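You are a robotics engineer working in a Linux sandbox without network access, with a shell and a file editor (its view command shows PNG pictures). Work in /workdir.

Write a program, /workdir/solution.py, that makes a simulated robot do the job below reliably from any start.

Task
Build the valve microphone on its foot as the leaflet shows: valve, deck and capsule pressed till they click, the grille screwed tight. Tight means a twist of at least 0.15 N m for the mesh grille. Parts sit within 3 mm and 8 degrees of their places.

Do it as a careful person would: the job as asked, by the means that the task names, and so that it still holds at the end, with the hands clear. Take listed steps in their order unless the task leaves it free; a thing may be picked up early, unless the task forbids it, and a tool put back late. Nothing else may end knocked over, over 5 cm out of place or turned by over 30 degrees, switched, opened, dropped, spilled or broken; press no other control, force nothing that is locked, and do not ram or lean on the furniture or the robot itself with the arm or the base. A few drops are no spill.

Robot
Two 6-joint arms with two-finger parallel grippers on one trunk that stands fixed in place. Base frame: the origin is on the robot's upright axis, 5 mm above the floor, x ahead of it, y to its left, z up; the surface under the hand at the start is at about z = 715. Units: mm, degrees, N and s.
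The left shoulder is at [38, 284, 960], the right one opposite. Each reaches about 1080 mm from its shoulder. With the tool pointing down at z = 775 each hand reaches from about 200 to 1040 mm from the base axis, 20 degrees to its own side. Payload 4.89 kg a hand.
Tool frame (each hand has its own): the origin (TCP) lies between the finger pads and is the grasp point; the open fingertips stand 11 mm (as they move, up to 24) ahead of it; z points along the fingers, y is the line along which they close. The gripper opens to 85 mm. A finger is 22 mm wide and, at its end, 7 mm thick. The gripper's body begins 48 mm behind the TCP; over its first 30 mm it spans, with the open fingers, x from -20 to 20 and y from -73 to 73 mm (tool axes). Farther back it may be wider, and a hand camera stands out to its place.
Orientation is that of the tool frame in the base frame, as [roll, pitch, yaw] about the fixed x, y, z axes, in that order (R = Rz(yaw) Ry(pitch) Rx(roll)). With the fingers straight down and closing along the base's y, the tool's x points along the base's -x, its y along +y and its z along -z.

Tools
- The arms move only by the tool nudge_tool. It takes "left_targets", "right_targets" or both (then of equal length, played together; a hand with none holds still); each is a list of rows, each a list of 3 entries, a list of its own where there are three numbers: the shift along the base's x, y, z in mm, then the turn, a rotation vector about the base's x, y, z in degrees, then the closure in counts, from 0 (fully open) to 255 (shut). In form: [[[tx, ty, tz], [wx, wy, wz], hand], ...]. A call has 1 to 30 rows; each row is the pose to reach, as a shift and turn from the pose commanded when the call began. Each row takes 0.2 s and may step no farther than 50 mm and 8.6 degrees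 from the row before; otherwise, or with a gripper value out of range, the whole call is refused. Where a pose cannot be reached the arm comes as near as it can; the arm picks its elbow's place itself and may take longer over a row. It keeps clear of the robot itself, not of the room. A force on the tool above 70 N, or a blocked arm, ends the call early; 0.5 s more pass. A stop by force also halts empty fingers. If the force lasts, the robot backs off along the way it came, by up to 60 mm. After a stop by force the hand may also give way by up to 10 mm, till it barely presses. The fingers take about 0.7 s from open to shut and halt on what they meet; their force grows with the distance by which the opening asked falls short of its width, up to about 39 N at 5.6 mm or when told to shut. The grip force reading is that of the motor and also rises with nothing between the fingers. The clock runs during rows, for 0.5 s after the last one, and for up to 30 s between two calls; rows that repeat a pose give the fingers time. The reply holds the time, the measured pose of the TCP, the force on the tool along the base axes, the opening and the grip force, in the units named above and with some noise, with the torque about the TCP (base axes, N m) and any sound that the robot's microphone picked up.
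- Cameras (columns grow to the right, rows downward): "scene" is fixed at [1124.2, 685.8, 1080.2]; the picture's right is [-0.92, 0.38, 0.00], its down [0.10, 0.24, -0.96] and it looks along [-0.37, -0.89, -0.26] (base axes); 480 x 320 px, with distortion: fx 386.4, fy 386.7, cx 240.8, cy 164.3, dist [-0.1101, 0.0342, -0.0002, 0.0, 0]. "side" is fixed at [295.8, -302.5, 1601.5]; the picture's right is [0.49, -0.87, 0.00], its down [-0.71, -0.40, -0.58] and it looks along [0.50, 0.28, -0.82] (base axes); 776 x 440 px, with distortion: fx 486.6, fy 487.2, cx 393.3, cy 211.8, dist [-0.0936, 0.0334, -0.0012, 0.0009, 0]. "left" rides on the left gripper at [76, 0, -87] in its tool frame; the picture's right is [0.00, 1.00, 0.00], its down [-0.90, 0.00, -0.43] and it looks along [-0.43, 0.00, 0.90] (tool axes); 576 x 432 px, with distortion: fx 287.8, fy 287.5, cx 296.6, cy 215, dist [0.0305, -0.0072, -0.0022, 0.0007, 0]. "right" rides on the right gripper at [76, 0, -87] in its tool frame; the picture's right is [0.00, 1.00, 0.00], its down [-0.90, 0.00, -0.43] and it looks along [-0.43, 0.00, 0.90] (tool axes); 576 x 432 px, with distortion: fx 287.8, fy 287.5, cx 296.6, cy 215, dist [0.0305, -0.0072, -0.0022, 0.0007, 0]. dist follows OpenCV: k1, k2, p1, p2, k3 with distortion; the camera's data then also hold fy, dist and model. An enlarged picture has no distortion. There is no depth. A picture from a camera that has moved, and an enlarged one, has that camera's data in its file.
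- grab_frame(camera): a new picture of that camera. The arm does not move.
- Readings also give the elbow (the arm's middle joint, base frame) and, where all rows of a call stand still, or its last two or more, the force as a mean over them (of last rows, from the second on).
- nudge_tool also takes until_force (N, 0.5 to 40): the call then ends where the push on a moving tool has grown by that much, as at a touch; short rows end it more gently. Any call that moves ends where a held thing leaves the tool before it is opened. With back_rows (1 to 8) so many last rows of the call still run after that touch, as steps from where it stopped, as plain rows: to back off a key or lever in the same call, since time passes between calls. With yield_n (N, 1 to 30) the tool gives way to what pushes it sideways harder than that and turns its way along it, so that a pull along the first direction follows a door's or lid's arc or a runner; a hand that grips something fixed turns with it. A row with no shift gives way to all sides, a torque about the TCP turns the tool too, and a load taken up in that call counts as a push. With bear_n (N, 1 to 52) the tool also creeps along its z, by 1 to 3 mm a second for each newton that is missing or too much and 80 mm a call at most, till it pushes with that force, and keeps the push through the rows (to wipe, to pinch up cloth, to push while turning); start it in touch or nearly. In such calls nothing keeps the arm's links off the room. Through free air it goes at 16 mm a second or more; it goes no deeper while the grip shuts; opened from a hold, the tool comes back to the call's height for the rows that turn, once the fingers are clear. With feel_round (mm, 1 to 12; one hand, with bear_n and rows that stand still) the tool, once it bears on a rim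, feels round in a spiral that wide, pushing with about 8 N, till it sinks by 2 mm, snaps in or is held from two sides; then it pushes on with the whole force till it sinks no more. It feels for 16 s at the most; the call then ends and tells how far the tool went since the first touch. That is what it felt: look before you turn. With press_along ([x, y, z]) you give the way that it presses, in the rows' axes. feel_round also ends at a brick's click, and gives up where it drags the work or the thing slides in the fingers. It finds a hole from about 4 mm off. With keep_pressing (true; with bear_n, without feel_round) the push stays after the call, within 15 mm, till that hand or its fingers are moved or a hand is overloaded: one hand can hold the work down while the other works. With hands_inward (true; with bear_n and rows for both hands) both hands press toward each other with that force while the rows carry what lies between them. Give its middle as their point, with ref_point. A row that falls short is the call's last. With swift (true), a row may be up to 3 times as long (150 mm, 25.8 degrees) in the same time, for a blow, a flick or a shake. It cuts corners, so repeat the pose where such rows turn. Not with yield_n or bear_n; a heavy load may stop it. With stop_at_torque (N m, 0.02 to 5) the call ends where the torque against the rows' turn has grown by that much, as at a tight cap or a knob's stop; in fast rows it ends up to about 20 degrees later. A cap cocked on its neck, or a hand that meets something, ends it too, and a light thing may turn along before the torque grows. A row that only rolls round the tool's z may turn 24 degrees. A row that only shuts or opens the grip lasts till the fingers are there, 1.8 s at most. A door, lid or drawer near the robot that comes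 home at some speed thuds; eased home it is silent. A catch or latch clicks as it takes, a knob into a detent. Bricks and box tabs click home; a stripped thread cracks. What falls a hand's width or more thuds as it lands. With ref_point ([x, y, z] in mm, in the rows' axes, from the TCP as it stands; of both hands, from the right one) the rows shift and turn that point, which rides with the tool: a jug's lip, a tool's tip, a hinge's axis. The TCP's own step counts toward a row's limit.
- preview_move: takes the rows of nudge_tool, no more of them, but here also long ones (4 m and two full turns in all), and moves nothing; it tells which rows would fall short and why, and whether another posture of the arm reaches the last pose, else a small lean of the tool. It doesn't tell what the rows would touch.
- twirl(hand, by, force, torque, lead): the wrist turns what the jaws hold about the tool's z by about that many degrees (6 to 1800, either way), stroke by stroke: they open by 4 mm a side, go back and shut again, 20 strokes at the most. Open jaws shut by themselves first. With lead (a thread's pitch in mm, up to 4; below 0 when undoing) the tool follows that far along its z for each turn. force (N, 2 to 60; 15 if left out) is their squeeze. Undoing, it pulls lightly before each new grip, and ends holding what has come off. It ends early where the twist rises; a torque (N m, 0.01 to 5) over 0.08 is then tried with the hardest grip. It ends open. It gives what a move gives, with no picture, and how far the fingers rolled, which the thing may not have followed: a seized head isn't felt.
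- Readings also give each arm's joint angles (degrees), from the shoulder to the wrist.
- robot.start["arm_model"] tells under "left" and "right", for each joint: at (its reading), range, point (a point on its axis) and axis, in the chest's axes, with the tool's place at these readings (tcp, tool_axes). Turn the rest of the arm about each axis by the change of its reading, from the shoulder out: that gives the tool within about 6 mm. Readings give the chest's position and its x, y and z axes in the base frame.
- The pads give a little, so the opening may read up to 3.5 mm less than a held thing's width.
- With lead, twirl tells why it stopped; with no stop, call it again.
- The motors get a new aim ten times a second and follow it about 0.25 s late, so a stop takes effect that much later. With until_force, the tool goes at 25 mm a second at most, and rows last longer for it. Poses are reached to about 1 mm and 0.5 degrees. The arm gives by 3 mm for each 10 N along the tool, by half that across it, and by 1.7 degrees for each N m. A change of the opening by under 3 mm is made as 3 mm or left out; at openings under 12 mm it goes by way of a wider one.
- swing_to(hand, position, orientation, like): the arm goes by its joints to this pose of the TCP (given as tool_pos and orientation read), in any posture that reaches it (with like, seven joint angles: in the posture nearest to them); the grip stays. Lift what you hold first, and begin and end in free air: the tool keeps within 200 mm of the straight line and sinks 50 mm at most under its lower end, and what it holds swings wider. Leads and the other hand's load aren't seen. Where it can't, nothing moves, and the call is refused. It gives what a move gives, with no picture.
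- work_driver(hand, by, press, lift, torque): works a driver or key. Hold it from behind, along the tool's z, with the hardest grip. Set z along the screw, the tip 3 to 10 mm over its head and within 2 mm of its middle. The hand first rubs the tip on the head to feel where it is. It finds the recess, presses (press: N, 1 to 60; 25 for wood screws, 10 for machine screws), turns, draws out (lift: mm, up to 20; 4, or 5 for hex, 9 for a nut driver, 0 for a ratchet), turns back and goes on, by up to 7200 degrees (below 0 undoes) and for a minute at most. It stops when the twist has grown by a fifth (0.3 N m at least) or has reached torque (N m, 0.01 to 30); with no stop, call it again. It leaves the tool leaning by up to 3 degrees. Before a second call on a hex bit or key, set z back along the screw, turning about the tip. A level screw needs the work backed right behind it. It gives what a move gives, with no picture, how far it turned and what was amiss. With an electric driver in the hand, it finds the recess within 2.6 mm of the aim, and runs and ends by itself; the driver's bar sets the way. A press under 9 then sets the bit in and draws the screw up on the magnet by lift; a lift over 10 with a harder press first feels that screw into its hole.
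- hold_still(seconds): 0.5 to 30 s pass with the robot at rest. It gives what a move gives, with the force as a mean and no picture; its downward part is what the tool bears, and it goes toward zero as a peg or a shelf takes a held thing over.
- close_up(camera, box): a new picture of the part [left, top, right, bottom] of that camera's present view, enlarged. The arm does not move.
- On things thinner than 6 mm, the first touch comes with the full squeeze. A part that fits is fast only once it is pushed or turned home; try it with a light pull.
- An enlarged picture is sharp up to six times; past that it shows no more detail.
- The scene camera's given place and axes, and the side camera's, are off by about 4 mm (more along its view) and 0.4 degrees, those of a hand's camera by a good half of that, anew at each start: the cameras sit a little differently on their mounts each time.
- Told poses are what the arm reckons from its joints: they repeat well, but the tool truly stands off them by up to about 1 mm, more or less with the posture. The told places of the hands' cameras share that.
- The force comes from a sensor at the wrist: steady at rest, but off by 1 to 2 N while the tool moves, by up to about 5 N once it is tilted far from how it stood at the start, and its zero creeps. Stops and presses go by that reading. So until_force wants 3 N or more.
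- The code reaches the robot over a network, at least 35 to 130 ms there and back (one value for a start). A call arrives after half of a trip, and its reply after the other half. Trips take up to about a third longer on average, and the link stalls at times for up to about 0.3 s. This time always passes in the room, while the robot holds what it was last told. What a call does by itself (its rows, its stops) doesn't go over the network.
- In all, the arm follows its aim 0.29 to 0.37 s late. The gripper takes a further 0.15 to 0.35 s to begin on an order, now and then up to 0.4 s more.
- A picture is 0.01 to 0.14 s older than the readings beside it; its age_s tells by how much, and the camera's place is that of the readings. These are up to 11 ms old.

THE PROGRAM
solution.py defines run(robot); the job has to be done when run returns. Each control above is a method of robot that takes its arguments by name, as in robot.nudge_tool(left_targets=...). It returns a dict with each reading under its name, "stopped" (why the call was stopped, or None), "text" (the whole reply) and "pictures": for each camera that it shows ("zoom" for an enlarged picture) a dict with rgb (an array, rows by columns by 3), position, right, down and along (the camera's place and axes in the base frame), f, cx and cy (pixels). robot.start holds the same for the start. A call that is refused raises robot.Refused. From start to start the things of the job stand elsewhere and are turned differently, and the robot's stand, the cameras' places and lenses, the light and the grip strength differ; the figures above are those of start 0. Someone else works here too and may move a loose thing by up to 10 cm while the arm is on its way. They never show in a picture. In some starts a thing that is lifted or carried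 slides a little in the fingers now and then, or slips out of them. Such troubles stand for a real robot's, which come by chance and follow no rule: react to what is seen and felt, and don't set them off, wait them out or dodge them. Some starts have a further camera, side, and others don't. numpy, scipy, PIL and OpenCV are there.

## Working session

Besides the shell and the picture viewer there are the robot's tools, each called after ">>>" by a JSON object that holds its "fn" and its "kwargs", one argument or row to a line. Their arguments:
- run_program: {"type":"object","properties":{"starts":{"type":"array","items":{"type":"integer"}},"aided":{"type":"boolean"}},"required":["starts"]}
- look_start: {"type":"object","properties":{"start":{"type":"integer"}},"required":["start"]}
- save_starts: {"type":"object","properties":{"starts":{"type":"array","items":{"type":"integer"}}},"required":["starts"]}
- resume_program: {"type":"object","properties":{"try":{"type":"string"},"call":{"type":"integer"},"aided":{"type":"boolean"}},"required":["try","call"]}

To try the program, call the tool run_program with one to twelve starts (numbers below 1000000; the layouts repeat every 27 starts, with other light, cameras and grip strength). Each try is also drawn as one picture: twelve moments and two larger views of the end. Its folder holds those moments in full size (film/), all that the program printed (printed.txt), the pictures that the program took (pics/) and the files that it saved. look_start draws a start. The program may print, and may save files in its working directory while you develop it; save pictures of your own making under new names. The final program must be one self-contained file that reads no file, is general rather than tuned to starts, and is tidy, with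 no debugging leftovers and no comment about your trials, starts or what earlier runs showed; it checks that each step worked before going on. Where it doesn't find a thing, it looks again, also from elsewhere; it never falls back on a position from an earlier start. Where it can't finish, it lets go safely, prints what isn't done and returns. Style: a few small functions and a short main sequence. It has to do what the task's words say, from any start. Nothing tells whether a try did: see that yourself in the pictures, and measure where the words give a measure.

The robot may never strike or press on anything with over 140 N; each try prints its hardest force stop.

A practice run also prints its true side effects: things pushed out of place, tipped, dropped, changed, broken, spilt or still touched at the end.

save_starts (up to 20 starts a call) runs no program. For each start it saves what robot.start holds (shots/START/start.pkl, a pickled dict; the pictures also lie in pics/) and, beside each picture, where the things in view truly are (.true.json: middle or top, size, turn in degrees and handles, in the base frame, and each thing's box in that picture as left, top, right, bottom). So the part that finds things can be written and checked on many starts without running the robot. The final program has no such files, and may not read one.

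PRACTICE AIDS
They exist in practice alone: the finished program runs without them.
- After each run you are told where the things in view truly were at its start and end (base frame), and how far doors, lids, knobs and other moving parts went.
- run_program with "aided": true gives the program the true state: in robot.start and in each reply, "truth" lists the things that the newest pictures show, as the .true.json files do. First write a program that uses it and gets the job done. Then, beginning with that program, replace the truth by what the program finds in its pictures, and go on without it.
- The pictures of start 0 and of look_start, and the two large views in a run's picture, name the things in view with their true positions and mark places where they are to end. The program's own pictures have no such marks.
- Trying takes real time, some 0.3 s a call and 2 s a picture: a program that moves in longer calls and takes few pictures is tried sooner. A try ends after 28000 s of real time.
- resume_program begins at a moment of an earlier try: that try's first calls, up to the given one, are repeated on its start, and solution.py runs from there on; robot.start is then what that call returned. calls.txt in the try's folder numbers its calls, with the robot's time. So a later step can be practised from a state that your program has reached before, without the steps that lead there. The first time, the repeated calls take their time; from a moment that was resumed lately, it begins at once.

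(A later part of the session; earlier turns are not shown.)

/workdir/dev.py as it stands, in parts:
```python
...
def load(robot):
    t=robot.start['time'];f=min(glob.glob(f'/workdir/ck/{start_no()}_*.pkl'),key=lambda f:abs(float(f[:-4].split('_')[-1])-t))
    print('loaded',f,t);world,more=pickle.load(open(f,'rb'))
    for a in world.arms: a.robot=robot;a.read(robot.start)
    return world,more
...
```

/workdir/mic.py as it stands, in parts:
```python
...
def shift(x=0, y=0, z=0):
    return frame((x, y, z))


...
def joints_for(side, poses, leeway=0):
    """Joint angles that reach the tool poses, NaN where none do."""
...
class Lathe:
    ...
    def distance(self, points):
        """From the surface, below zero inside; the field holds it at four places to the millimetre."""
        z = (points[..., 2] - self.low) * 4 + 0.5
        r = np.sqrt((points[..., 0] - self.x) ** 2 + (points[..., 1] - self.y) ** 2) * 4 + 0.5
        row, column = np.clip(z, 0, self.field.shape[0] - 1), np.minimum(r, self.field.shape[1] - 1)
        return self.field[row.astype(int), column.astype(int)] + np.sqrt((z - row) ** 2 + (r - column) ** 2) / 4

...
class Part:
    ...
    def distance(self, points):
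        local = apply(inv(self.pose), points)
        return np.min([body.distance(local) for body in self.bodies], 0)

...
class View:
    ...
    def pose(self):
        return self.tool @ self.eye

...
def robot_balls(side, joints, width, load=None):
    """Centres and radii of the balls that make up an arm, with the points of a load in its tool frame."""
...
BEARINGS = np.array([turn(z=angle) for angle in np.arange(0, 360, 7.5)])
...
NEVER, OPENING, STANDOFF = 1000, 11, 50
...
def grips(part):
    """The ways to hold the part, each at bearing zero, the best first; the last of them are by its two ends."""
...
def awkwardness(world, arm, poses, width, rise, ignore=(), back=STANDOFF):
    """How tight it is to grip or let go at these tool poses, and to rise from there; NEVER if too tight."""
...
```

View /workdir/v/m1.png

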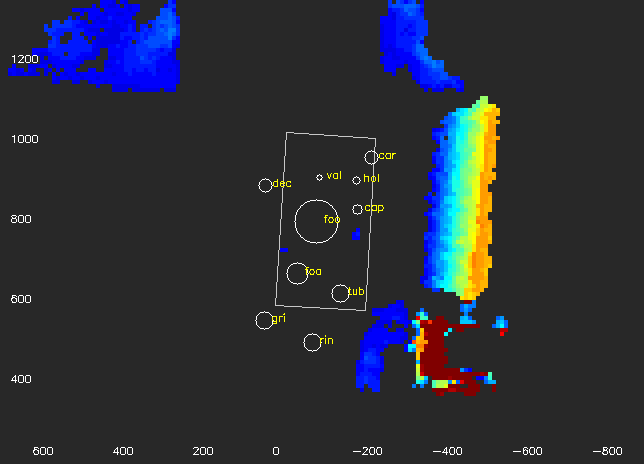

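View /workdir/runs/102_start114/film.png

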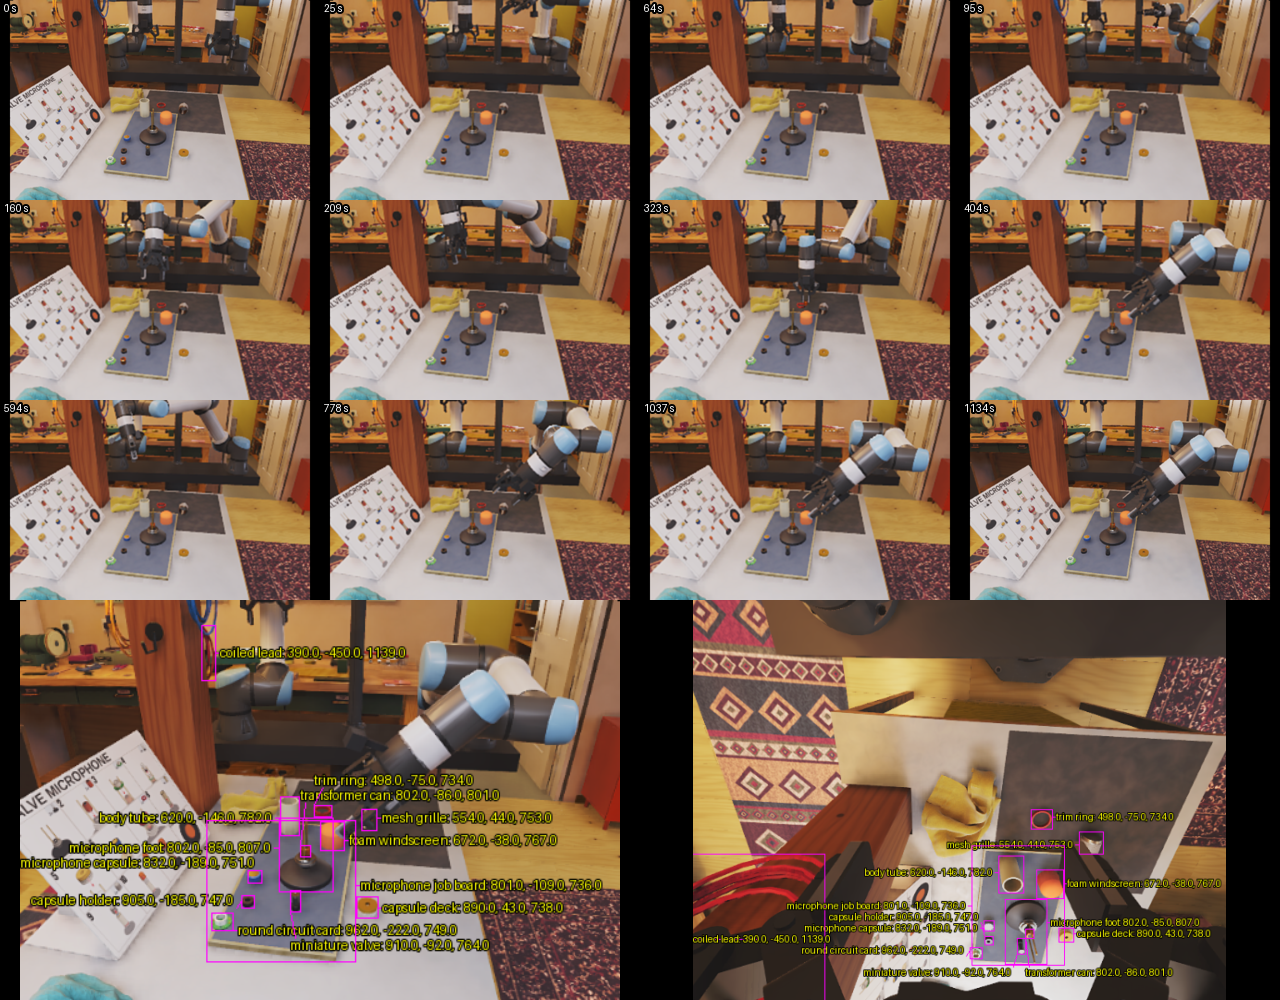

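```bash
cd /workdir && cat src/p1*.py
```

```text
"""Build the valve microphone on its foot.

The hands' cameras map the bench and find the parts by their shapes. In the leaflet's order, each part is then
measured, turned upright or passed to the building arm if need be, put on the foot, pressed or screwed home, and
checked by sight, by its click or by the twist that it bears.
"""
import collections
import contextlib
import copy
import functools
import itertools
import re

import cv2
import numpy as np
from numpy.linalg import inv, norm
from scipy import ndimage
from scipy.spatial import cKDTree
from scipy.spatial.distance import cdist
from scipy.spatial.transform import Rotation


class Trouble(Exception):
    """A step did not work."""


class NoWay(Trouble):
    """A move could not be planned."""


class Lost(Trouble):
    """A part is not where it was thought to be."""


# ---------------------------------------------------------------- poses (4 x 4, mm, degrees)

def frame(position=(0, 0, 0), axes=np.eye(3)):
    pose = np.eye(4)
    pose[:3, :3], pose[:3, 3] = axes, position
    return pose


def shift(x=0, y=0, z=0):
    return frame((x, y, z))


def turn(x=0, y=0, z=0):
    return frame(axes=Rotation.from_rotvec((x, y, z), degrees=True).as_matrix())


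def step(six):
    return shift(*six[:3]) @ turn(*six[3:6])


def apply(pose, points):
    return points @ np.swapaxes(pose[..., :3, :3], -1, -2) + pose[..., None, :3, 3]


def unit(v):
    return v / (norm(v, axis=-1, keepdims=True) + 1e-12)


def bearing(v):
    return np.degrees(np.arctan2(v[1], v[0]))


def difference(start, goal):
    """The shift and the rotation vector, in base axes, that lead from start to goal."""
    rotation = Rotation.from_matrix(goal[:3, :3] @ start[:3, :3].T)
    return goal[:3, 3] - start[:3, 3], rotation.as_rotvec(degrees=True)


def between(start, goal, mm=45, degrees=8):
    """Poses on the straight way to goal, without start."""
    move, rotation = difference(start, goal)
    n = int(np.ceil(max(norm(move) / mm, norm(rotation) / degrees, 1)))
    return [frame(start[:3, 3] + move * k, turn(*rotation * k)[:3, :3] @ start[:3, :3])
            for k in np.arange(1, n + 1) / n]


DOWN = turn(y=180)
UP = np.array([0, 0, 1.0])


# ---------------------------------------------------------------- the arms

SIDES = {'left': 1, 'right': -1}
UPPER_ARM, FOREARM, WRIST_STEP, WRIST_SIDE, HAND_LENGTH = 425, 392, 100, 134, 242
JOINT_RANGE = np.array([[-160, -85, 15, -55, 25, -166], [160, 105, 156, 260, 155, 166]])


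def arm_base(side):
    return np.array([60, 420 * side, 960.0])


def arm_plane(heading):
    zero = np.zeros_like(heading)
    return (np.stack([np.cos(heading), np.sin(heading), zero], -1),
            np.stack([-np.sin(heading), np.cos(heading), zero], -1))


def dot(a, b):
    return (a * b).sum(-1)


def joints_for(side, poses, leeway=0):
    """Joint angles that reach the tool poses, NaN where none do."""
    x, y, z, at = (poses[..., :3, k] for k in range(4))
    wrist = at - HAND_LENGTH * z - arm_base(side)
    aside = WRIST_SIDE / norm(wrist[..., :2], axis=-1)
    heading = np.arctan2(wrist[..., 1], wrist[..., 0]) + side * np.arcsin(np.where(aside < 1, aside, np.nan))
    ahead, across = arm_plane(heading)
    link = unit(np.cross(z, across))
    out, up = dot(wrist - WRIST_STEP * link, ahead), (wrist - WRIST_STEP * link)[..., 2]
    stretch = (out ** 2 + up ** 2 - UPPER_ARM ** 2 - FOREARM ** 2) / (2 * UPPER_ARM * FOREARM)
    elbow = np.arccos(np.clip(stretch, -1, 1))
    lift = np.arctan2(out, up) - np.arctan2(FOREARM * np.sin(elbow), UPPER_ARM + FOREARM * np.cos(elbow))
    q = np.degrees(np.stack([
        -side * heading, lift, elbow, lift + elbow + np.arctan2(link[..., 2], dot(link, ahead)),
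        np.arccos(np.clip(side * dot(z, across), -1, 1)), np.arctan2(-side * dot(y, link), -dot(x, link))], -1))
    within = ((q >= JOINT_RANGE[0] - leeway) & (q <= JOINT_RANGE[1] + leeway)).all(-1, keepdims=True)
    return np.where(within, q, np.nan)


def chain(side, joints):
    """The tool poses at these joint angles, and the two ends of each of the arm's links."""
    q = np.radians(np.moveaxis(joints, -1, 0))[..., None]
    ahead, across = arm_plane(-side * q[0, ..., 0])
    inward = -side * across
    base = arm_base(side) + 0 * ahead
    elbow = base + UPPER_ARM * (np.sin(q[1]) * ahead + np.cos(q[1]) * UP)
    end = elbow + FOREARM * (np.sin(q[1] + q[2]) * ahead + np.cos(q[1] + q[2]) * UP)
    link = np.cos(q[3] - q[1] - q[2]) * ahead + np.sin(q[3] - q[1] - q[2]) * UP
    wrist = end + WRIST_STEP * link + WRIST_SIDE * inward
    z = side * np.cos(q[4]) * across + np.sin(q[4]) * np.cross(across, link)
    x = -np.cos(q[5]) * link + side * np.sin(q[5]) * np.cross(z, link)
    poses = np.zeros(z.shape[:-1] + (4, 4))
    poses[..., :3, :] = np.stack([x, np.cross(z, x), z, wrist + HAND_LENGTH * z], -1)
    poses[..., 3, 3] = 1
    return poses, [(base + 138 * inward, elbow + 138 * inward), (elbow + 147 * inward, elbow + 27 * inward),
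                   (elbow + 9 * inward, end + 9 * inward + 8 * unit(end - elbow)),
                   (end - 13 * inward, end + WRIST_SIDE * inward),
                   (wrist - 120 * link, wrist), (wrist - 20 * z, wrist + 110 * z)]


def fingertip(width):
    """How far the fingertips stand ahead of the TCP at this opening."""
    return np.sqrt(57.15 ** 2 - (width / 2 - 4.9) ** 2) - 32.04


def camera_pose(picture):
    axes = np.array([picture[k] for k in ('right', 'down', 'along')], float).T
    return frame(picture['position'], Rotation.from_matrix(axes).as_matrix())


def lens_matrix(picture):
    return np.array([[picture['f'], 0, picture['cx']], [0, picture['f'], picture['cy']], [0, 0, 1]])


def unhindered(reply):
    if reply['stopped']:
        raise Trouble(reply['stopped'])


class Arm:
    """An arm with its camera; part is what it holds, and held the pose of that in the tool frame."""

    def __init__(self, robot, name):
        self.robot, self.name, self.side = robot, name, SIDES[name]
        self.closure, self.opening, self.clicks_owed = 0, 85, 0
        self.part = self.held = None
        self.read(robot.start)
        self.lens = robot.start['pictures'][name]
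        self.eye = self.told_eye = inv(self.pose) @ camera_pose(self.lens)

    def call(self, tool, **arguments):
        try:
            return getattr(self.robot, tool)(**arguments)
        except self.robot.Refused as refusal:
            raise Trouble('%s was refused: %s' % (tool, refusal)) from None

    def read(self, reply):
        axes = Rotation.from_euler('xyz', reply[self.name + '_orientation'], degrees=True).as_matrix()
        self.stand(frame(reply[self.name + '_tool_pos'], axes))
        self.width = reply[self.name + '_width']
        self.force = np.array(reply[self.name + '_contact_force'])
        self.torque = np.array(reply[self.name + '_wrist_torque'])
        heard = ''.join(re.findall('heard:.*', reply['text']))
        self.clicks_owed += heard.count('pop') - heard.count('snap') - heard.count('click')
        if self.part and ('left the tool' in (reply['stopped'] or '') or self.width < 4):
            name, self.part = self.part.name, None
            raise Lost('the %s slipped out of the fingers' % name)
        return reply

    def stand(self, pose):
        self.pose = pose
        if self.part:
            self.part.pose = pose @ self.held

    @property
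    def joints(self):
        return joints_for(self.side, self.pose, leeway=360)

    @property
    def load(self):
        return apply(self.held, self.part.rim) if self.part else None

    def follow(self, poses, degrees=8.5, **options):
        """Go through the poses, up to the first stop; gives the last reply."""
        while True:
            poses = between(self.pose, poses[0], 49, degrees) + list(poses[1:])
            rows = [[*(v.tolist() for v in difference(self.pose, pose)), self.closure] for pose in poses[:30]]
            reply, poses = self.read(self.call('nudge_tool', **{self.name + '_targets': rows}, **options)), poses[30:]
            if reply['stopped'] or not poses:
                return reply

    def move(self, goal, mm=45, **options):
        """A straight move, as far as the arm reaches."""
        poses = np.array(between(self.pose, goal, mm))
        poses = poses[~np.isnan(joints_for(self.side, poses, leeway=10)).any(1)]
        return self.follow(list(poses) or [self.pose], **options)

    def go(self, goal, mm=45, **options):
        """A straight move on which nothing should be met."""
        unhindered(self.move(goal, mm, **options))

    def ease(self, goal, **options):
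        """Come down on the goal in rows that are short enough to leave no lag, yet not skipped."""
        poses = between(self.pose, shift(z=5) @ goal, 12) if self.pose[2, 3] > goal[2, 3] + 7 else []
        unhindered(self.follow(poses + [shift(z=2.4) @ goal, goal], **options))

    def bear(self, poses, force, **options):
        """Go through the poses while pushing down with this force."""
        return self.follow(poses, bear_n=force, press_along=[0, 0, -1], **options)

    def open_to(self, width, sink=0):
        self.closure = int(np.clip(round((85 - width) * 3), 0, 255))
        if self.follow([shift(z=-sink) @ self.pose])['stopped']:
            self.follow([self.pose])

    def photograph(self, box):
        picture = self.call('close_up', camera=self.name, box=[int(v) for v in box])['pictures']['zoom']
        self.stand(camera_pose(picture) @ inv(self.told_eye))
        return View(picture['rgb'], lens_matrix(picture), self.pose, self.eye)

    def look(self, point=None, radius=None):
        """An undistorted picture of the whole view, or of so much round a point."""
        size = np.array(self.lens['rgb'].shape[1::-1])
        middle, half = size / 2, size / 2
        if point is not None:
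            seen = lens_matrix(self.lens) @ apply(inv(self.pose @ self.eye), np.array([point]))[0]
            half = half * np.clip(2 * radius * self.lens['f'] / seen[2] / size[1], 1 / 6, 1)
            middle = np.clip(seen[:2] / seen[2], half, size - half)
        return self.photograph([*(middle - half), *(middle + half)])

    def look_closely(self):
        """The view above the fingers at three times the size, put together from enlarged pictures."""
        whole, size = self.look(), np.array(self.lens['rgb'].shape[1::-1])
        enlarge, shape = np.diag([3.0, 3, 1]), (3 * whole.size[0], 2 * whole.size[1])
        rgb = cv2.warpAffine(whole.rgb, enlarge[:2], shape, borderMode=cv2.BORDER_REPLICATE)
        for corner in itertools.product((0, 0.32, 0.64), (0, 0.32)):
            tile = self.photograph([*(size * corner), *(size * np.add(corner, 0.36))])
            warp = (enlarge @ whole.matrix @ inv(tile.matrix))[:2]
            inside = cv2.warpAffine(np.ones(tile.size[::-1], 'u1'), warp, shape, flags=cv2.INTER_NEAREST) > 0
            patch = cv2.warpAffine(tile.rgb, warp, shape, borderMode=cv2.BORDER_REPLICATE)[inside]
            rgb[inside] = np.minimum(patch * (rgb[inside].mean(0) / patch.mean(0)), 255)
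        return View(rgb, enlarge @ whole.matrix, self.pose, self.eye)
```

```bash
cd /workdir && cat src/p7*.py
```

```text
# ---------------------------------------------------------------- the survey

def scan(world, arm, spread=50):
    """Measure what the hand's camera sees, by two small moves toward the other arm and upward."""
    start, views = arm.pose, [arm.look()]
    across = start[:3, 1] * np.sign(start[:3, 1] @ (-0.5, -arm.side, 0))
    for move in (across, across / 2 - 0.9 * (start @ arm.eye)[:3, 1]):
        arm.go(shift(*move * spread) @ start)
        views.append(arm.look())
    world.scans.append(Scan(views, world.arms))
    arm.go(start)


def redraw(world):
    """Map what the scans show besides the known parts."""
    for seen, part in itertools.product(world.scans, world.parts.values()):
        seen.points = seen.points[part.distance(seen.points) > 30]
    points = cloud(world.scans)
    if world.board is None:
        world.table = table_height(points)
    world.clutter = Clutter(points, world.table, world.scans)


def draw_back(arm):
    """Take the hand a little toward the arm's base: the one way that is sure to be free."""
    out = (arm.pose[:3, 3] - arm_base(arm.side)) * (1, 1, 0)
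    arm.go(shift(*-unit(out) * np.clip(norm(out) - 280, 0, 60)) @ arm.pose, mm=12)


def map_bench(world):
    """Look round with the wrists alone, before the arms are moved through unknown space."""
    for arm in world.arms:
        draw_back(arm)
        home = arm.joints
        looks = [(*home[:3], home[1] + home[2] + raised, 90 + inward, -rolled)
                 for raised, inward, rolled in ((0, 0, 0), (22, 10, 20), (45, 42, 35))]
        for _ in visit(world, arm, chain(arm.side, np.array(looks))[0]):
            scan(world, arm)
        travel(world, arm, chain(arm.side, home)[0])
    redraw(world)


def map_towers(world):
    """Let the arm with more room look at what towers over the bench, before and after the other arm draws back."""
    towers = world.clutter.towers
    gaps = cdist([chain(arm.side, arm.joints)[1][2][1][:2] for arm in world.arms], towers)
    cramped = np.percentile(gaps, 30, axis=1).argmin()
    arm, tower = world.arms[1 - cramped], np.r_[towers[gaps[cramped].argmin()], 1200]
    for count in (2, 3):
        for _ in visit(world, arm, viewpoints(world, arm, tower, (480, 560, 640), count, (70, 85), (0,), 90)):
            scan(world, arm, 65)
        redraw(world)
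        for each in (arm, world.partner(arm)):
            park(world, each, tower)


def park(world, arm, point):
    """Draw the arm back to where it has room, and is out of the other arm's way to the point."""
    poses = np.array([frame((x, arm.side * y, z)) @ DOWN for x in (260, 320, 400, 480) for y in range(50, 501, 50)
                      for z in (1100, 1200) if norm((x, y) - arm_base(1)[:2]) > 255])
    joints, way = joints_for(arm.side, poses), np.linspace(arm_base(-arm.side), point, 30)[:, None, :2]
    merit = (6 * np.minimum(world.clearance(arm, joints, ignore=SIDES), 80)
             + np.minimum(norm(poses[:, :2, 3] - way, axis=2).min(0), 500)
             - 0.2 * norm(poses[:, :3, 3] - arm.pose[:3, 3], axis=1) - np.nan_to_num(abs(joints - arm.joints)[:, 0]))
    if not any(norm(np.concatenate(difference(arm.pose, pose))) < 5 for pose in poses[merit > merit.max() - 40]):
        next(visit(world, arm, poses[np.argsort(-merit)[:12]]), None)


def views_of(world, arm, point, radius, distances, count, room=35):
    """Enlarged pictures of what lies round a point, from several sides."""
    poses = viewpoints(world, arm, point, distances, count, room=room)
    return [arm.look(point, radius) for _ in visit(world, arm, poses)]


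def find_foot(world):
    """Find the foot, choose the arm that builds on it, and measure the foot and that arm's camera together."""
    views = [seen.view for seen in world.scans if seen.view.pose[2, 2] < -0.5]
    places = grid(480, 80) + (780, 0, world.table + 14)
    for foot in likely_feet(views, places[abs(places[:, 0] - 780) < 250]):
        for arm in world.arms:
            park(world, arm, foot.middle)
        arm = max(world.arms, key=lambda arm: len(viewpoints(world, arm, foot.middle, [290], 999)) + 6 * arm.side)
        views = views_of(world, arm, foot.middle, 100, [290], 4)
        if len(views) > 2 and locate(foot, views, [5, 5, 5, 0.01, 0.01, 3, 0.01], width=85, slack=15, reaches=(2, 1)):
            foot = spun(foot, views)
            eye = arm.eye
            for _ in range(2):
                foot, support = calibrate_on_foot(arm, foot, views)
            if support > 0.6:
                world.parts['foot'], world.builder, world.size = foot, arm, foot.size
                return
            arm.eye = eye
    raise Trouble('the foot was not found')


def seek_foot(world, arm):
    """Find the foot again after it has been moved."""
    foot, others = world.foot, world.others(world.foot)
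    park(world, world.partner(arm), foot.middle)
    views = views_of(world, arm, foot.middle, 190, [400], 3)
    moves = grid(130, 2.6)
    moves[:, 2] = world.level(foot.middle + moves) - foot.pose[2, 3]
    foot = spun(slide(foot, views, moves), views)
    views = views_of(world, arm, foot.middle, foot.reach + 10, (290, 340), 3)
    locate(foot, views, [5, 5, 2, 0.01, 0.01, 3, 0.01], hiders=others, width=arm.width, slack=8, reaches=(2, 1))
    foot = spun(foot, views)
    if locate(foot, views, [2, 2, 1, 0.01, 0.01, 3, 0.01], hiders=others, width=arm.width) < 0.45:
        raise Trouble('the foot was not found again')
    world.parts['foot'] = foot


def find_parts(world, wanted):
    """Seek all loose parts over the board, then farther round while any of the wanted ones is missing."""
    foot, builder, views = world.foot, world.builder, []
    middle = world.board[0] if world.board else foot.pose
    rounds = [(builder, [(-140, 0, 0), (150, 0, 0)], 3, 200),
              (builder, [(-260, -150, 0), (-260, 150, 0), (280, 150, 0), (280, -150, 0)], 2, 400),
              (world.partner(builder), [(-200, 0, 0), (200, 0, 0)], 3, 400)]
    last_seen = [world.parts[name].middle for name in wanted if name in world.parts]
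    for arm, spots, count, margin in rounds:
        park(world, world.partner(arm), foot.middle)
        for spot in [*apply(middle, np.array(spots)), *last_seen[:not views]]:
            views += [arm.look_closely() for _ in visit(world, arm, viewpoints(world, arm, spot, [400], count))]
        if world.board is None:
            world.board, world.table = find_board(foot, views), foot.pose[2, 3] - BOARD_THICKNESS
        places, known, world.parts = foot.pose[:3, 3] + grid(600, 100), world.parts, {'foot': foot}
        recognise(world, world.to_do + ['holder'], views, places[world.beyond_board(places) < margin])
        missing = [name for name in wanted if name not in world.parts]
        world.parts = {**known, **world.parts}
        if not missing:
            break
    redraw(world)
    return not missing


def survey(world):
    for arm in world.arms:
        calibrate_by_pads(arm)
    map_bench(world)
    if len(world.clutter.towers):
        map_towers(world)
    find_foot(world)
    find_parts(world, SEATS)
    pose, half = world.board
    known = [*apply(pose, grid(1, 2) * (*half, 0)), *(part.middle for part in world.parts.values())]
    world.ground = cv2.convexHull(np.float32(known)[:, :2].copy())
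```

```bash
cd /workdir && cat > t52.py <<'EOF'
from dev import *
import sys
w=pickle.load(open(sys.argv[1],'rb'));p=w.parts[sys.argv[2]]
print('margin',w.margin,'daring',w.daring,p.middle)
al=copy.copy(w);al.arms=[]
nc=copy.copy(al);nc.clutter=None
for arm in w.arms:
    R=[]
    for g in grips(p):
        poses=p.pose@BEARINGS@g.pose
        a=awkwardness(nc,arm,poses,g.width,45,[p.name])
        for k in np.where(a<NEVER)[0]:
            P=np.array([poses[k],poses[k]@shift(z=-50),shift(z=45)@poses[k]])
            c,r=robot_balls(arm.side,joints_for(arm.side,P),g.width+11)
            d=w.clutter.distance(c)-r;i=np.unravel_index(d.argmin(),d.shape)
            R.append((round(float(d.min()),1),int(r[i[1]]),c[i].round().tolist(),g.cost,round(a[k]),poses[k][:3,2].round(2).tolist()))
    R.sort(reverse=True)
    print(arm.name,len(R))
    for r in R[:8]: print('  ',r)
S=w.clutter.solid
for z in range(850,1400,50):
    k=(z-680)//10;I=np.argwhere(S[:45,:80,k]);
    if len(I):
        X=I*10+w.clutter.CORNER[:2]
        print(z,' '.join('%d:%d'%(x,X[X[:,0]==x,1].max()) for x in np.unique(X[:,0])[::2]))
EOF
python3 t52.py runs/102_start114/w290.pkl card; ls runs/101_start114/*.pkl runs/102_start119/*.pkl; cat runs/102_start119/printed.txt | cut -c1-250
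```

```text
margin 0 daring 20 [ 962.22 -222.59  748.49]
left 0
right 597
   (-14.0, 64, [453.0, -302.0, 1072.0], 28, 7, [0.32, -0.64, -0.7])
   (-14.0, 64, [453.0, -302.0, 1070.0], 13, 10, [0.32, -0.64, -0.7])
   (-24.0, 64, [455.0, -312.0, 1074.0], 9, 14, [0.38, -0.56, -0.74])
   (-24.0, 64, [455.0, -312.0, 1074.0], 9, 6, [0.38, -0.56, -0.74])
   (-24.0, 64, [454.0, -309.0, 1076.0], 24, 6, [0.3, -0.6, -0.74])
   (-24.0, 64, [454.0, -309.0, 1074.0], 9, 6, [0.3, -0.6, -0.74])
   (-24.0, 64, [454.0, -312.0, 1077.0], 24, 12, [0.38, -0.56, -0.74])
   (-24.0, 64, [454.0, -312.0, 1077.0], 24, 5, [0.38, -0.56, -0.74])
850 370:-460 410:-380 430:-360 450:-350 470:-380 490:-380 510:-370 530:-380 550:-380 600:-460 620:-440 640:-390
900 370:-460 410:-380 430:-360 450:-350 470:-380 490:-380 510:-370 530:-380 550:-380 600:-460 620:-440 640:-430
950 370:-460 410:-380 430:-360 450:-350 470:-380 490:-380 510:-370 530:-380 550:-380 600:-460 620:-460 640:-460
1000 370:-460 390:-430 420:-360 440:-360 460:-380 480:-380 500:-370 520:-380 540:-380 560:-390 620:-490 640:-490
1050 370:-460 390:-380 410:-380 430:-360 450:-350 470:-380 490:-380 510:-370 530:-380 550:-380 600:-460
1100 370:-460 390:-380 410:-380 430:-360 450:-350 470:-380 490:-380 510:-370 530:-380 550:-380 600:-460
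1150 370:-390 390:-380 410:-380 430:-360 450:-340 470:-340 490:-340 510:-330 530:-350 550:-380 570:-460 590:-450
1200 370:-390 390:-390 410:-340 430:-340 450:-340 470:-340 490:-340 510:-340 530:-340 550:-330
1250 370:-390 390:-350 410:-340 430:-340 450:-350 470:-340 490:-340 510:-340 530:-350 550:-330 570:-340
1300 370:-390 390:-330 410:-340 430:-340 450:-350 470:-340 490:-340 510:-340 530:-350 550:-330 570:-350
1350 370:-390 390:-420 410:-350 430:-350 450:-350 470:-340 490:-320 510:-340 530:-350 550:-340
runs/101_start114/w1012.pkl
runs/101_start114/w1013.pkl
runs/101_start114/w1038.pkl
runs/101_start114/w1039.pkl
runs/101_start114/w1155.pkl
runs/101_start114/w1156.pkl
runs/101_start114/w186.pkl
runs/101_start114/w227.pkl
runs/101_start114/w313.pkl
runs/101_start114/w315.pkl
runs/101_start114/w398.pkl
runs/101_start114/w481.pkl
runs/101_start114/w489.pkl
runs/101_start114/w585.pkl
runs/101_start114/w701.pkl
runs/101_start114/w702.pkl
runs/101_start114/w817.pkl
runs/101_start114/w818.pkl
runs/101_start114/w843.pkl
runs/101_start114/w844.pkl
runs/101_start114/w869.pkl
runs/101_start114/w870.pkl
runs/101_start114/w986.pkl
runs/101_start114/w987.pkl
runs/102_start119/w168.pkl
runs/102_start119/w324.pkl
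runs/102_start119/w404.pkl
runs/102_start119/w505.pkl
runs/102_start119/w600.pkl
runs/102_start119/w827.pkl
Mishap: the capsule cannot be gripped where it seems to be
Mishap: the capsule cannot be gripped where it seems to be
Mishap: the capsule cannot be gripped where it seems to be
Mishap: the foam slipped out of the fingers
built 9 t 1518.2 real 1756 gril@694 foam@814 MB 296
```

```bash
cd /workdir && python3 t52.py runs/102_start119/w404.pkl capsule;  python3 t52.py runs/102_start119/w600.pkl capsule | head -12; cat runs/102_start124/printed.txt | cut -c1-300; ls runs/102_start124/*.pkl; cat lg.sh; grep -n "blocked" runs/102_start124/log.txt | cut -c1-400
```

```text
margin 0 daring 20 [1013.18 -162.78  741.43]
left 0
right 193
   (-19.3, 64, [472.0, -345.0, 1034.0], 19.5, 6, [0.35, -0.07, -0.93])
   (-19.3, 64, [472.0, -345.0, 1034.0], 19.5, 6, [0.35, -0.07, -0.93])
   (-19.3, 64, [468.0, -346.0, 1052.0], 4.5, 6, [0.35, -0.07, -0.93])
   (-19.3, 64, [468.0, -346.0, 1052.0], 4.5, 6, [0.35, -0.07, -0.93])
   (-22.8, 64, [456.0, -351.0, 1098.0], 4.5, 5, [0.36, -0.02, -0.93])
   (-22.8, 64, [455.0, -351.0, 1100.0], 19.5, 5, [0.36, -0.02, -0.93])
   (-35.7, 64, [455.0, -358.0, 1105.0], 4.5, 4, [0.36, 0.03, -0.93])
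   (-35.7, 64, [455.0, -365.0, 1108.0], 4.5, 4, [0.35, 0.08, -0.93])
850 370:-400 390:-400 410:-410 430:-380 450:-390 470:-400 490:-410 510:-410 550:-460 570:-400 590:-420 610:-410 630:-420
900 370:-400 390:-400 410:-410 430:-380 450:-390 470:-400 490:-410 510:-410 550:-460 570:-430 590:-430 610:-440 630:-440
950 370:-400 390:-400 410:-410 430:-380 450:-390 470:-400 490:-410 510:-410 550:-460 570:-460 590:-460 610:-460 630:-460
1000 340:-470 370:-400 390:-400 410:-410 430:-380 450:-390 470:-400 490:-410 510:-410 550:-480 570:-490 590:-490 610:-480 630:-480
1050 330:-560 350:-430 380:-400 400:-400 420:-410 440:-390 460:-400 480:-400 500:-410 540:-480
1100 330:-400 350:-420 370:-400 390:-400 410:-410 430:-380 450:-390 470:-400 490:-400 510:-410 550:-490
1150 320:-420 340:-400 360:-420 380:-400 400:-380 420:-380 440:-380 460:-370 480:-390 500:-410 520:-490 540:-480
1200 300:-470 320:-420 340:-400 360:-380 380:-380 400:-370 420:-370 440:-380 460:-370 480:-380 500:-380 520:-400
1250 300:-470 320:-420 340:-400 360:-370 380:-370 400:-380 420:-380 440:-380 460:-370 480:-380 500:-380 520:-370
1300 300:-470 320:-420 340:-400 360:-370 380:-380 400:-380 420:-380 440:-380 460:-370 480:-380 500:-370 520:-370
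1350 300:-470 320:-420 340:-400 360:-390 380:-380 400:-380 420:-380 440:-360 460:-370 480:-380 500:-380 520:-370
margin 0 daring 20 [1013.56 -161.17  785.68]
left 0
right 256
   (30.9, 64, [460.0, -292.0, 1027.0], 28, 10, [0.53, -0.47, -0.71])
   (30.9, 64, [460.0, -292.0, 1027.0], 28, 10, [0.53, -0.47, -0.71])
   (30.9, 64, [460.0, -292.0, 1024.0], 13, 13, [0.53, -0.47, -0.71])
   (30.9, 64, [460.0, -292.0, 1024.0], 13, 13, [0.53, -0.47, -0.71])
   (21.4, 64, [463.0, -297.0, 1020.0], 24, 9, [0.5, -0.44, -0.74])
   (21.4, 64, [463.0, -297.0, 1020.0], 24, 9, [0.5, -0.44, -0.74])
   (21.4, 64, [463.0, -297.0, 1018.0], 9, 9, [0.5, -0.44, -0.74])
   (21.4, 64, [463.0, -297.0, 1018.0], 9, 9, [0.5, -0.44, -0.74])
850 370:-400 390:-400 410:-410 430:-380 450:-390 470:-400 490:-410 510:-410 550:-460 570:-400 590:-420 610:-410 630:-420
Mishap: stopped in row 23 (right hand): the arm was blocked (forearm on something outside); the commanded pose is now the measured one
Mishap: the fingers missed the deck
built 9 t 1062.8 real 1313 gril@524 foam@616 MB 290
runs/102_start124/w310.pkl
runs/102_start124/w72.pkl
#!/bin/bash
# compact log: lg.sh run from to
awk -v a=${2:-0} -v b=${3:-99999} '$1>=a && $1<=b' runs/$1/log.txt | grep -v -E 'plan_grasp|let_go|fetch' | sed -E "s/ +/ /g; s/stopped in row ([0-9]+) \((left|right) hand\):/r\1/; s/the force on th.*//; s/'//g; s/until_force/uf/; s/\[ /[/g; s/ \]/]/g; s/, /,/g" | cut -c1-${W:-170}
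3:  71   98.2   > r {} [619.3, -315.9, 1066.4] F [0.4, 0.9, 1.1] M [-0.08, 0.12, -0.04] w 85.3 stopped in row 23 (right hand): the arm was blocked (forearm on something outside); the commanded pose is now the measured one
4:  72  103.1   !! Trouble stopped in row 23 (right hand): the arm was blocked (forearm on something outside); the commanded pose is now the measured one 
```

```bash
cd /workdir && head -8 runs/102_start124/log.txt | cut -c1-250; sed -n 55,74p runs/102_start124/calls.txt | cut -c1-200; cat t47.py; cat tr.py
```

```text
   6    3.0  map_bench
  68   72.6  find_foot
  71   98.2   > r {} [619.3, -315.9, 1066.4] F [0.4, 0.9, 1.1] M [-0.08, 0.12, -0.04] w 85.3 stopped in row 23 (right hand): the arm was blocked (forearm on something outside); the commanded pose is now the measured one
  72  103.1   !! Trouble stopped in row 23 (right hand): the arm was blocked (forearm on something outside); the commanded pose is now the measured one 
  72  103.1  empty_hands
  80  107.3  map_bench
 142  178.6  find_foot
 154  236.4   fit#2 find_foot foot 4 0.77 [-0.72 -0.62  1.65] [-0.01  0.01  3.44] sw -0.00
55 55.6 s nudge_tool
56 55.7 s close_up
57 56.8 s nudge_tool
58 56.8 s close_up
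59 58.8 s nudge_tool
60 60.7 s nudge_tool
61 60.7 s close_up
62 61.8 s nudge_tool
63 61.9 s close_up
64 63.0 s nudge_tool
65 63.3 s close_up
66 65.1 s nudge_tool
67 69.9 s nudge_tool
68 72.6 s nudge_tool
69 90.0 s nudge_tool
70 93.1 s nudge_tool
71 98.2 s nudge_tool
72 103.1 s nudge_tool
73 104.1 s nudge_tool
74 105.0 s nudge_tool
from dev import *
import sys
for d in sorted(sum((glob.glob(f'runs/{r}_start*') for r in sys.argv[1:]),[])):
    n=int(d.split('start')[1]);t=re.findall(r'([\d.]+)\s+CHECKPOINT',open(d+'/log.txt').read())
    if not t: continue
    w=pickle.load(open(f'ck/{n}_{t[0]}.pkl','rb'))[0]
    c=w.clutter;T=c.towers;T=T[(T[:,1]<-100)&(T[:,0]<1100)]
    def ext(z):
        p=c.CORNER[:2]+10*np.argwhere(c.solid[:,:,(z-680)//10]);p=p[(p[:,1]<-100)&(p[:,0]<1100)];return p[:,1].max() if len(p) else None
    print(d[5:],len(w.scans),[round(float(s.view.pose[1,2]),1) for s in w.scans[6:]],T.mean(0).round() if len(T) else None,[int(ext(z) or 0) for z in (1100,1300,1380,1480)])
"development runner: traces mic.py, saves overlays and checkpoints"
import sys,time,traceback,os
os.environ['OPENBLAS_NUM_THREADS']='1'
from dev import *
cv2.setNumThreads(1)
S=dict(t=0,n=0,d=0,t0=time.time());LOG=None
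def log(*a):
    global LOG
    LOG=LOG or open('log.txt','w');print('%4d %6.1f'%(S['n'],S['t']),' '*S['d'],*a,file=LOG,flush=True)
class Proxy:
    def __init__(s,r): s.r=r;s.start=r.start;s.Refused=r.Refused
    def __getattr__(s,k):
        f=getattr(s.r,k)
        def g(**a):
            S['n']+=1;r=f(**a);S['t']=r.get('time',S['t']);S['last']=r
            heard=re.findall('heard:.*',r['text']);opt={x:y for x,y in a.items() if x in('bear_n','until_force','feel_round','stop_at_torque')}
            if r['stopped'] or heard or 'bear_n' in a:
                h='left' if 'left_targets' in a else 'right'
                log('>',*heard,h[0],opt,r.get(h+'_tool_pos'),'F',r.get(h+'_contact_force'),'M',r.get(h+'_wrist_torque'),'w',r.get(h+'_width'),(r['stopped'] or '')[:(45 if 'changed by' in (r['stopped'] or '') else 170)])
            return r
        return g
def brief(x):
    if isinstance(x,(Part,Arm)): return x.name
    if isinstance(x,str): return x
    if isinstance(x,Grip): return 'grip(tilt %d cost %.0f)'%(np.degrees(np.arccos(-x.pose[2,2]*.99999))*np.sign(-x.pose[2,0]+1e-9),x.cost)
    if isinstance(x,(float,bool,np.floating)): return '%.2f'%x
    return ''
def dump(w):
    if isinstance(w,World): pickle.dump(w,open('w%d.pkl'%S['n'],'wb'))
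def trace(name):
    f=getattr(mic,name)
    def g(*a,**k):
        log(name,*filter(None,map(brief,a)));S['d']+=1
        if name=='set_down': dump(a[0])
        if os.path.exists('/workdir/STOP') and name==open('/workdir/STOP').read().strip(): raise RuntimeError('stop')
        try:
            r=f(*a,**k)
            if brief(r): log('=',brief(r))
            return r
        except SETBACKS as e:
            if not hasattr(e,'told'): e.told=1;log('!!',type(e).__name__,e,'' if isinstance(e,Trouble) else traceback.format_exc());S['bad']=S.get('bad',0)+1;dump(a[0])
            raise
        finally: S['d']-=1
    setattr(mic,name,g)
_locate=mic.locate
def locate2(part,views,spread,axes=np.eye(3),hiders=(),width=None,**k):
    p0=part.pose;m0=part.middle;r=_locate(part,views,spread,axes,hiders,width,**k);who=sys._getframe(1).f_code.co_name
    if who not in('likeliest','likely_feet'):
        for v in views[-2:]: show(v,[part],f'{who}_{part.name} {r:.2f}',hiders,width)
        log('fit#%d'%N[0],who,part.name,len(views),'%.2f'%r,(part.middle-m0)@axes,difference(p0,part.pose)[1]@axes,'sw %.2f'%part.swell)
    return r
mic.locate=locate2
_slide=mic.slide
def slide2(part,views,*a,**k):
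    r=_slide(part,views,*a,**k)
    if part.name=='can' and 'check_seat' in [sys._getframe(i).f_code.co_name for i in (1,2)]: log('way',round(r.pose[2,2]),'ev %.0f'%r.evidence)
    return r
mic.slide=slide2
def checkpoint(world,tag):
    robot=world.arms[0].robot;r=robot.hold_still(seconds=.5);os.makedirs('/workdir/ck',exist_ok=True)
    pickle.dump((world,S['n']),open(f'/workdir/ck/{start_no()}_{r["time"]}.pkl','wb'))
    log('CHECKPOINT',tag,'MB',__import__('resource').getrusage(0).ru_maxrss//1024,'real %.0f'%(time.time()-S['t0']));S.setdefault('ck',[]).append(f"{tag[:4]}@{S['n']}")
def run(robot):
    for n in 'map_bench find_foot find_parts examine pick set_down show_underside lower insert check_seat press screw fetch let_go seek_foot empty_hands reseat_deck'.split():
        if hasattr(mic,n): trace(n)
    if robot.start['time']>1: robot.start['pictures']=pickle.load(open('/workdir/shots/1/start.pkl','rb'))['pictures']
    robot=Proxy(robot);survey0,build0=mic.survey,mic.build_in
    def survey(world):
        if robot.start['time']<1: survey0(world);log(world.builder.name,world.size,{k:p.middle.round().tolist() for k,p in world.parts.items()});return
        t=robot.start['time'];f=min(glob.glob(f'/workdir/ck/{start_no()}_*.pkl'),key=lambda f:abs(float(f[:-4].split('_')[-1])-t))
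        w,S['n']=pickle.load(open(f,'rb'));world.__dict__.update(w.__dict__)
        for a in world.arms: a.robot=robot;a.__dict__.setdefault('opening',85);a.__dict__.setdefault('clicks_owed',0);a.read(robot.start)
    def build_in(world,name):
        if name in world.foot.built: return
        if os.path.exists('/workdir/CK') and S.get('name')!=name: checkpoint(world,name)
        if S.get('name')!=name: S['bad']=0
        if S['bad']>7: raise RuntimeError('too many mishaps')
        S['name']=name
        log('=====',name);S['world']=world;return build0(world,name)
    mic.survey,mic.build_in=survey,build_in
    try: mic.run(robot)
    except Exception as e: log(traceback.format_exc());print('EXC',repr(e))
    w=S.get('world');print('built',w and len(w.foot.built),'t',S['t'],'real %.0f'%(time.time()-S['t0']),*S.get('ck',[])[-2:],'MB',__import__('resource').getrusage(0).ru_maxrss//1024)
```

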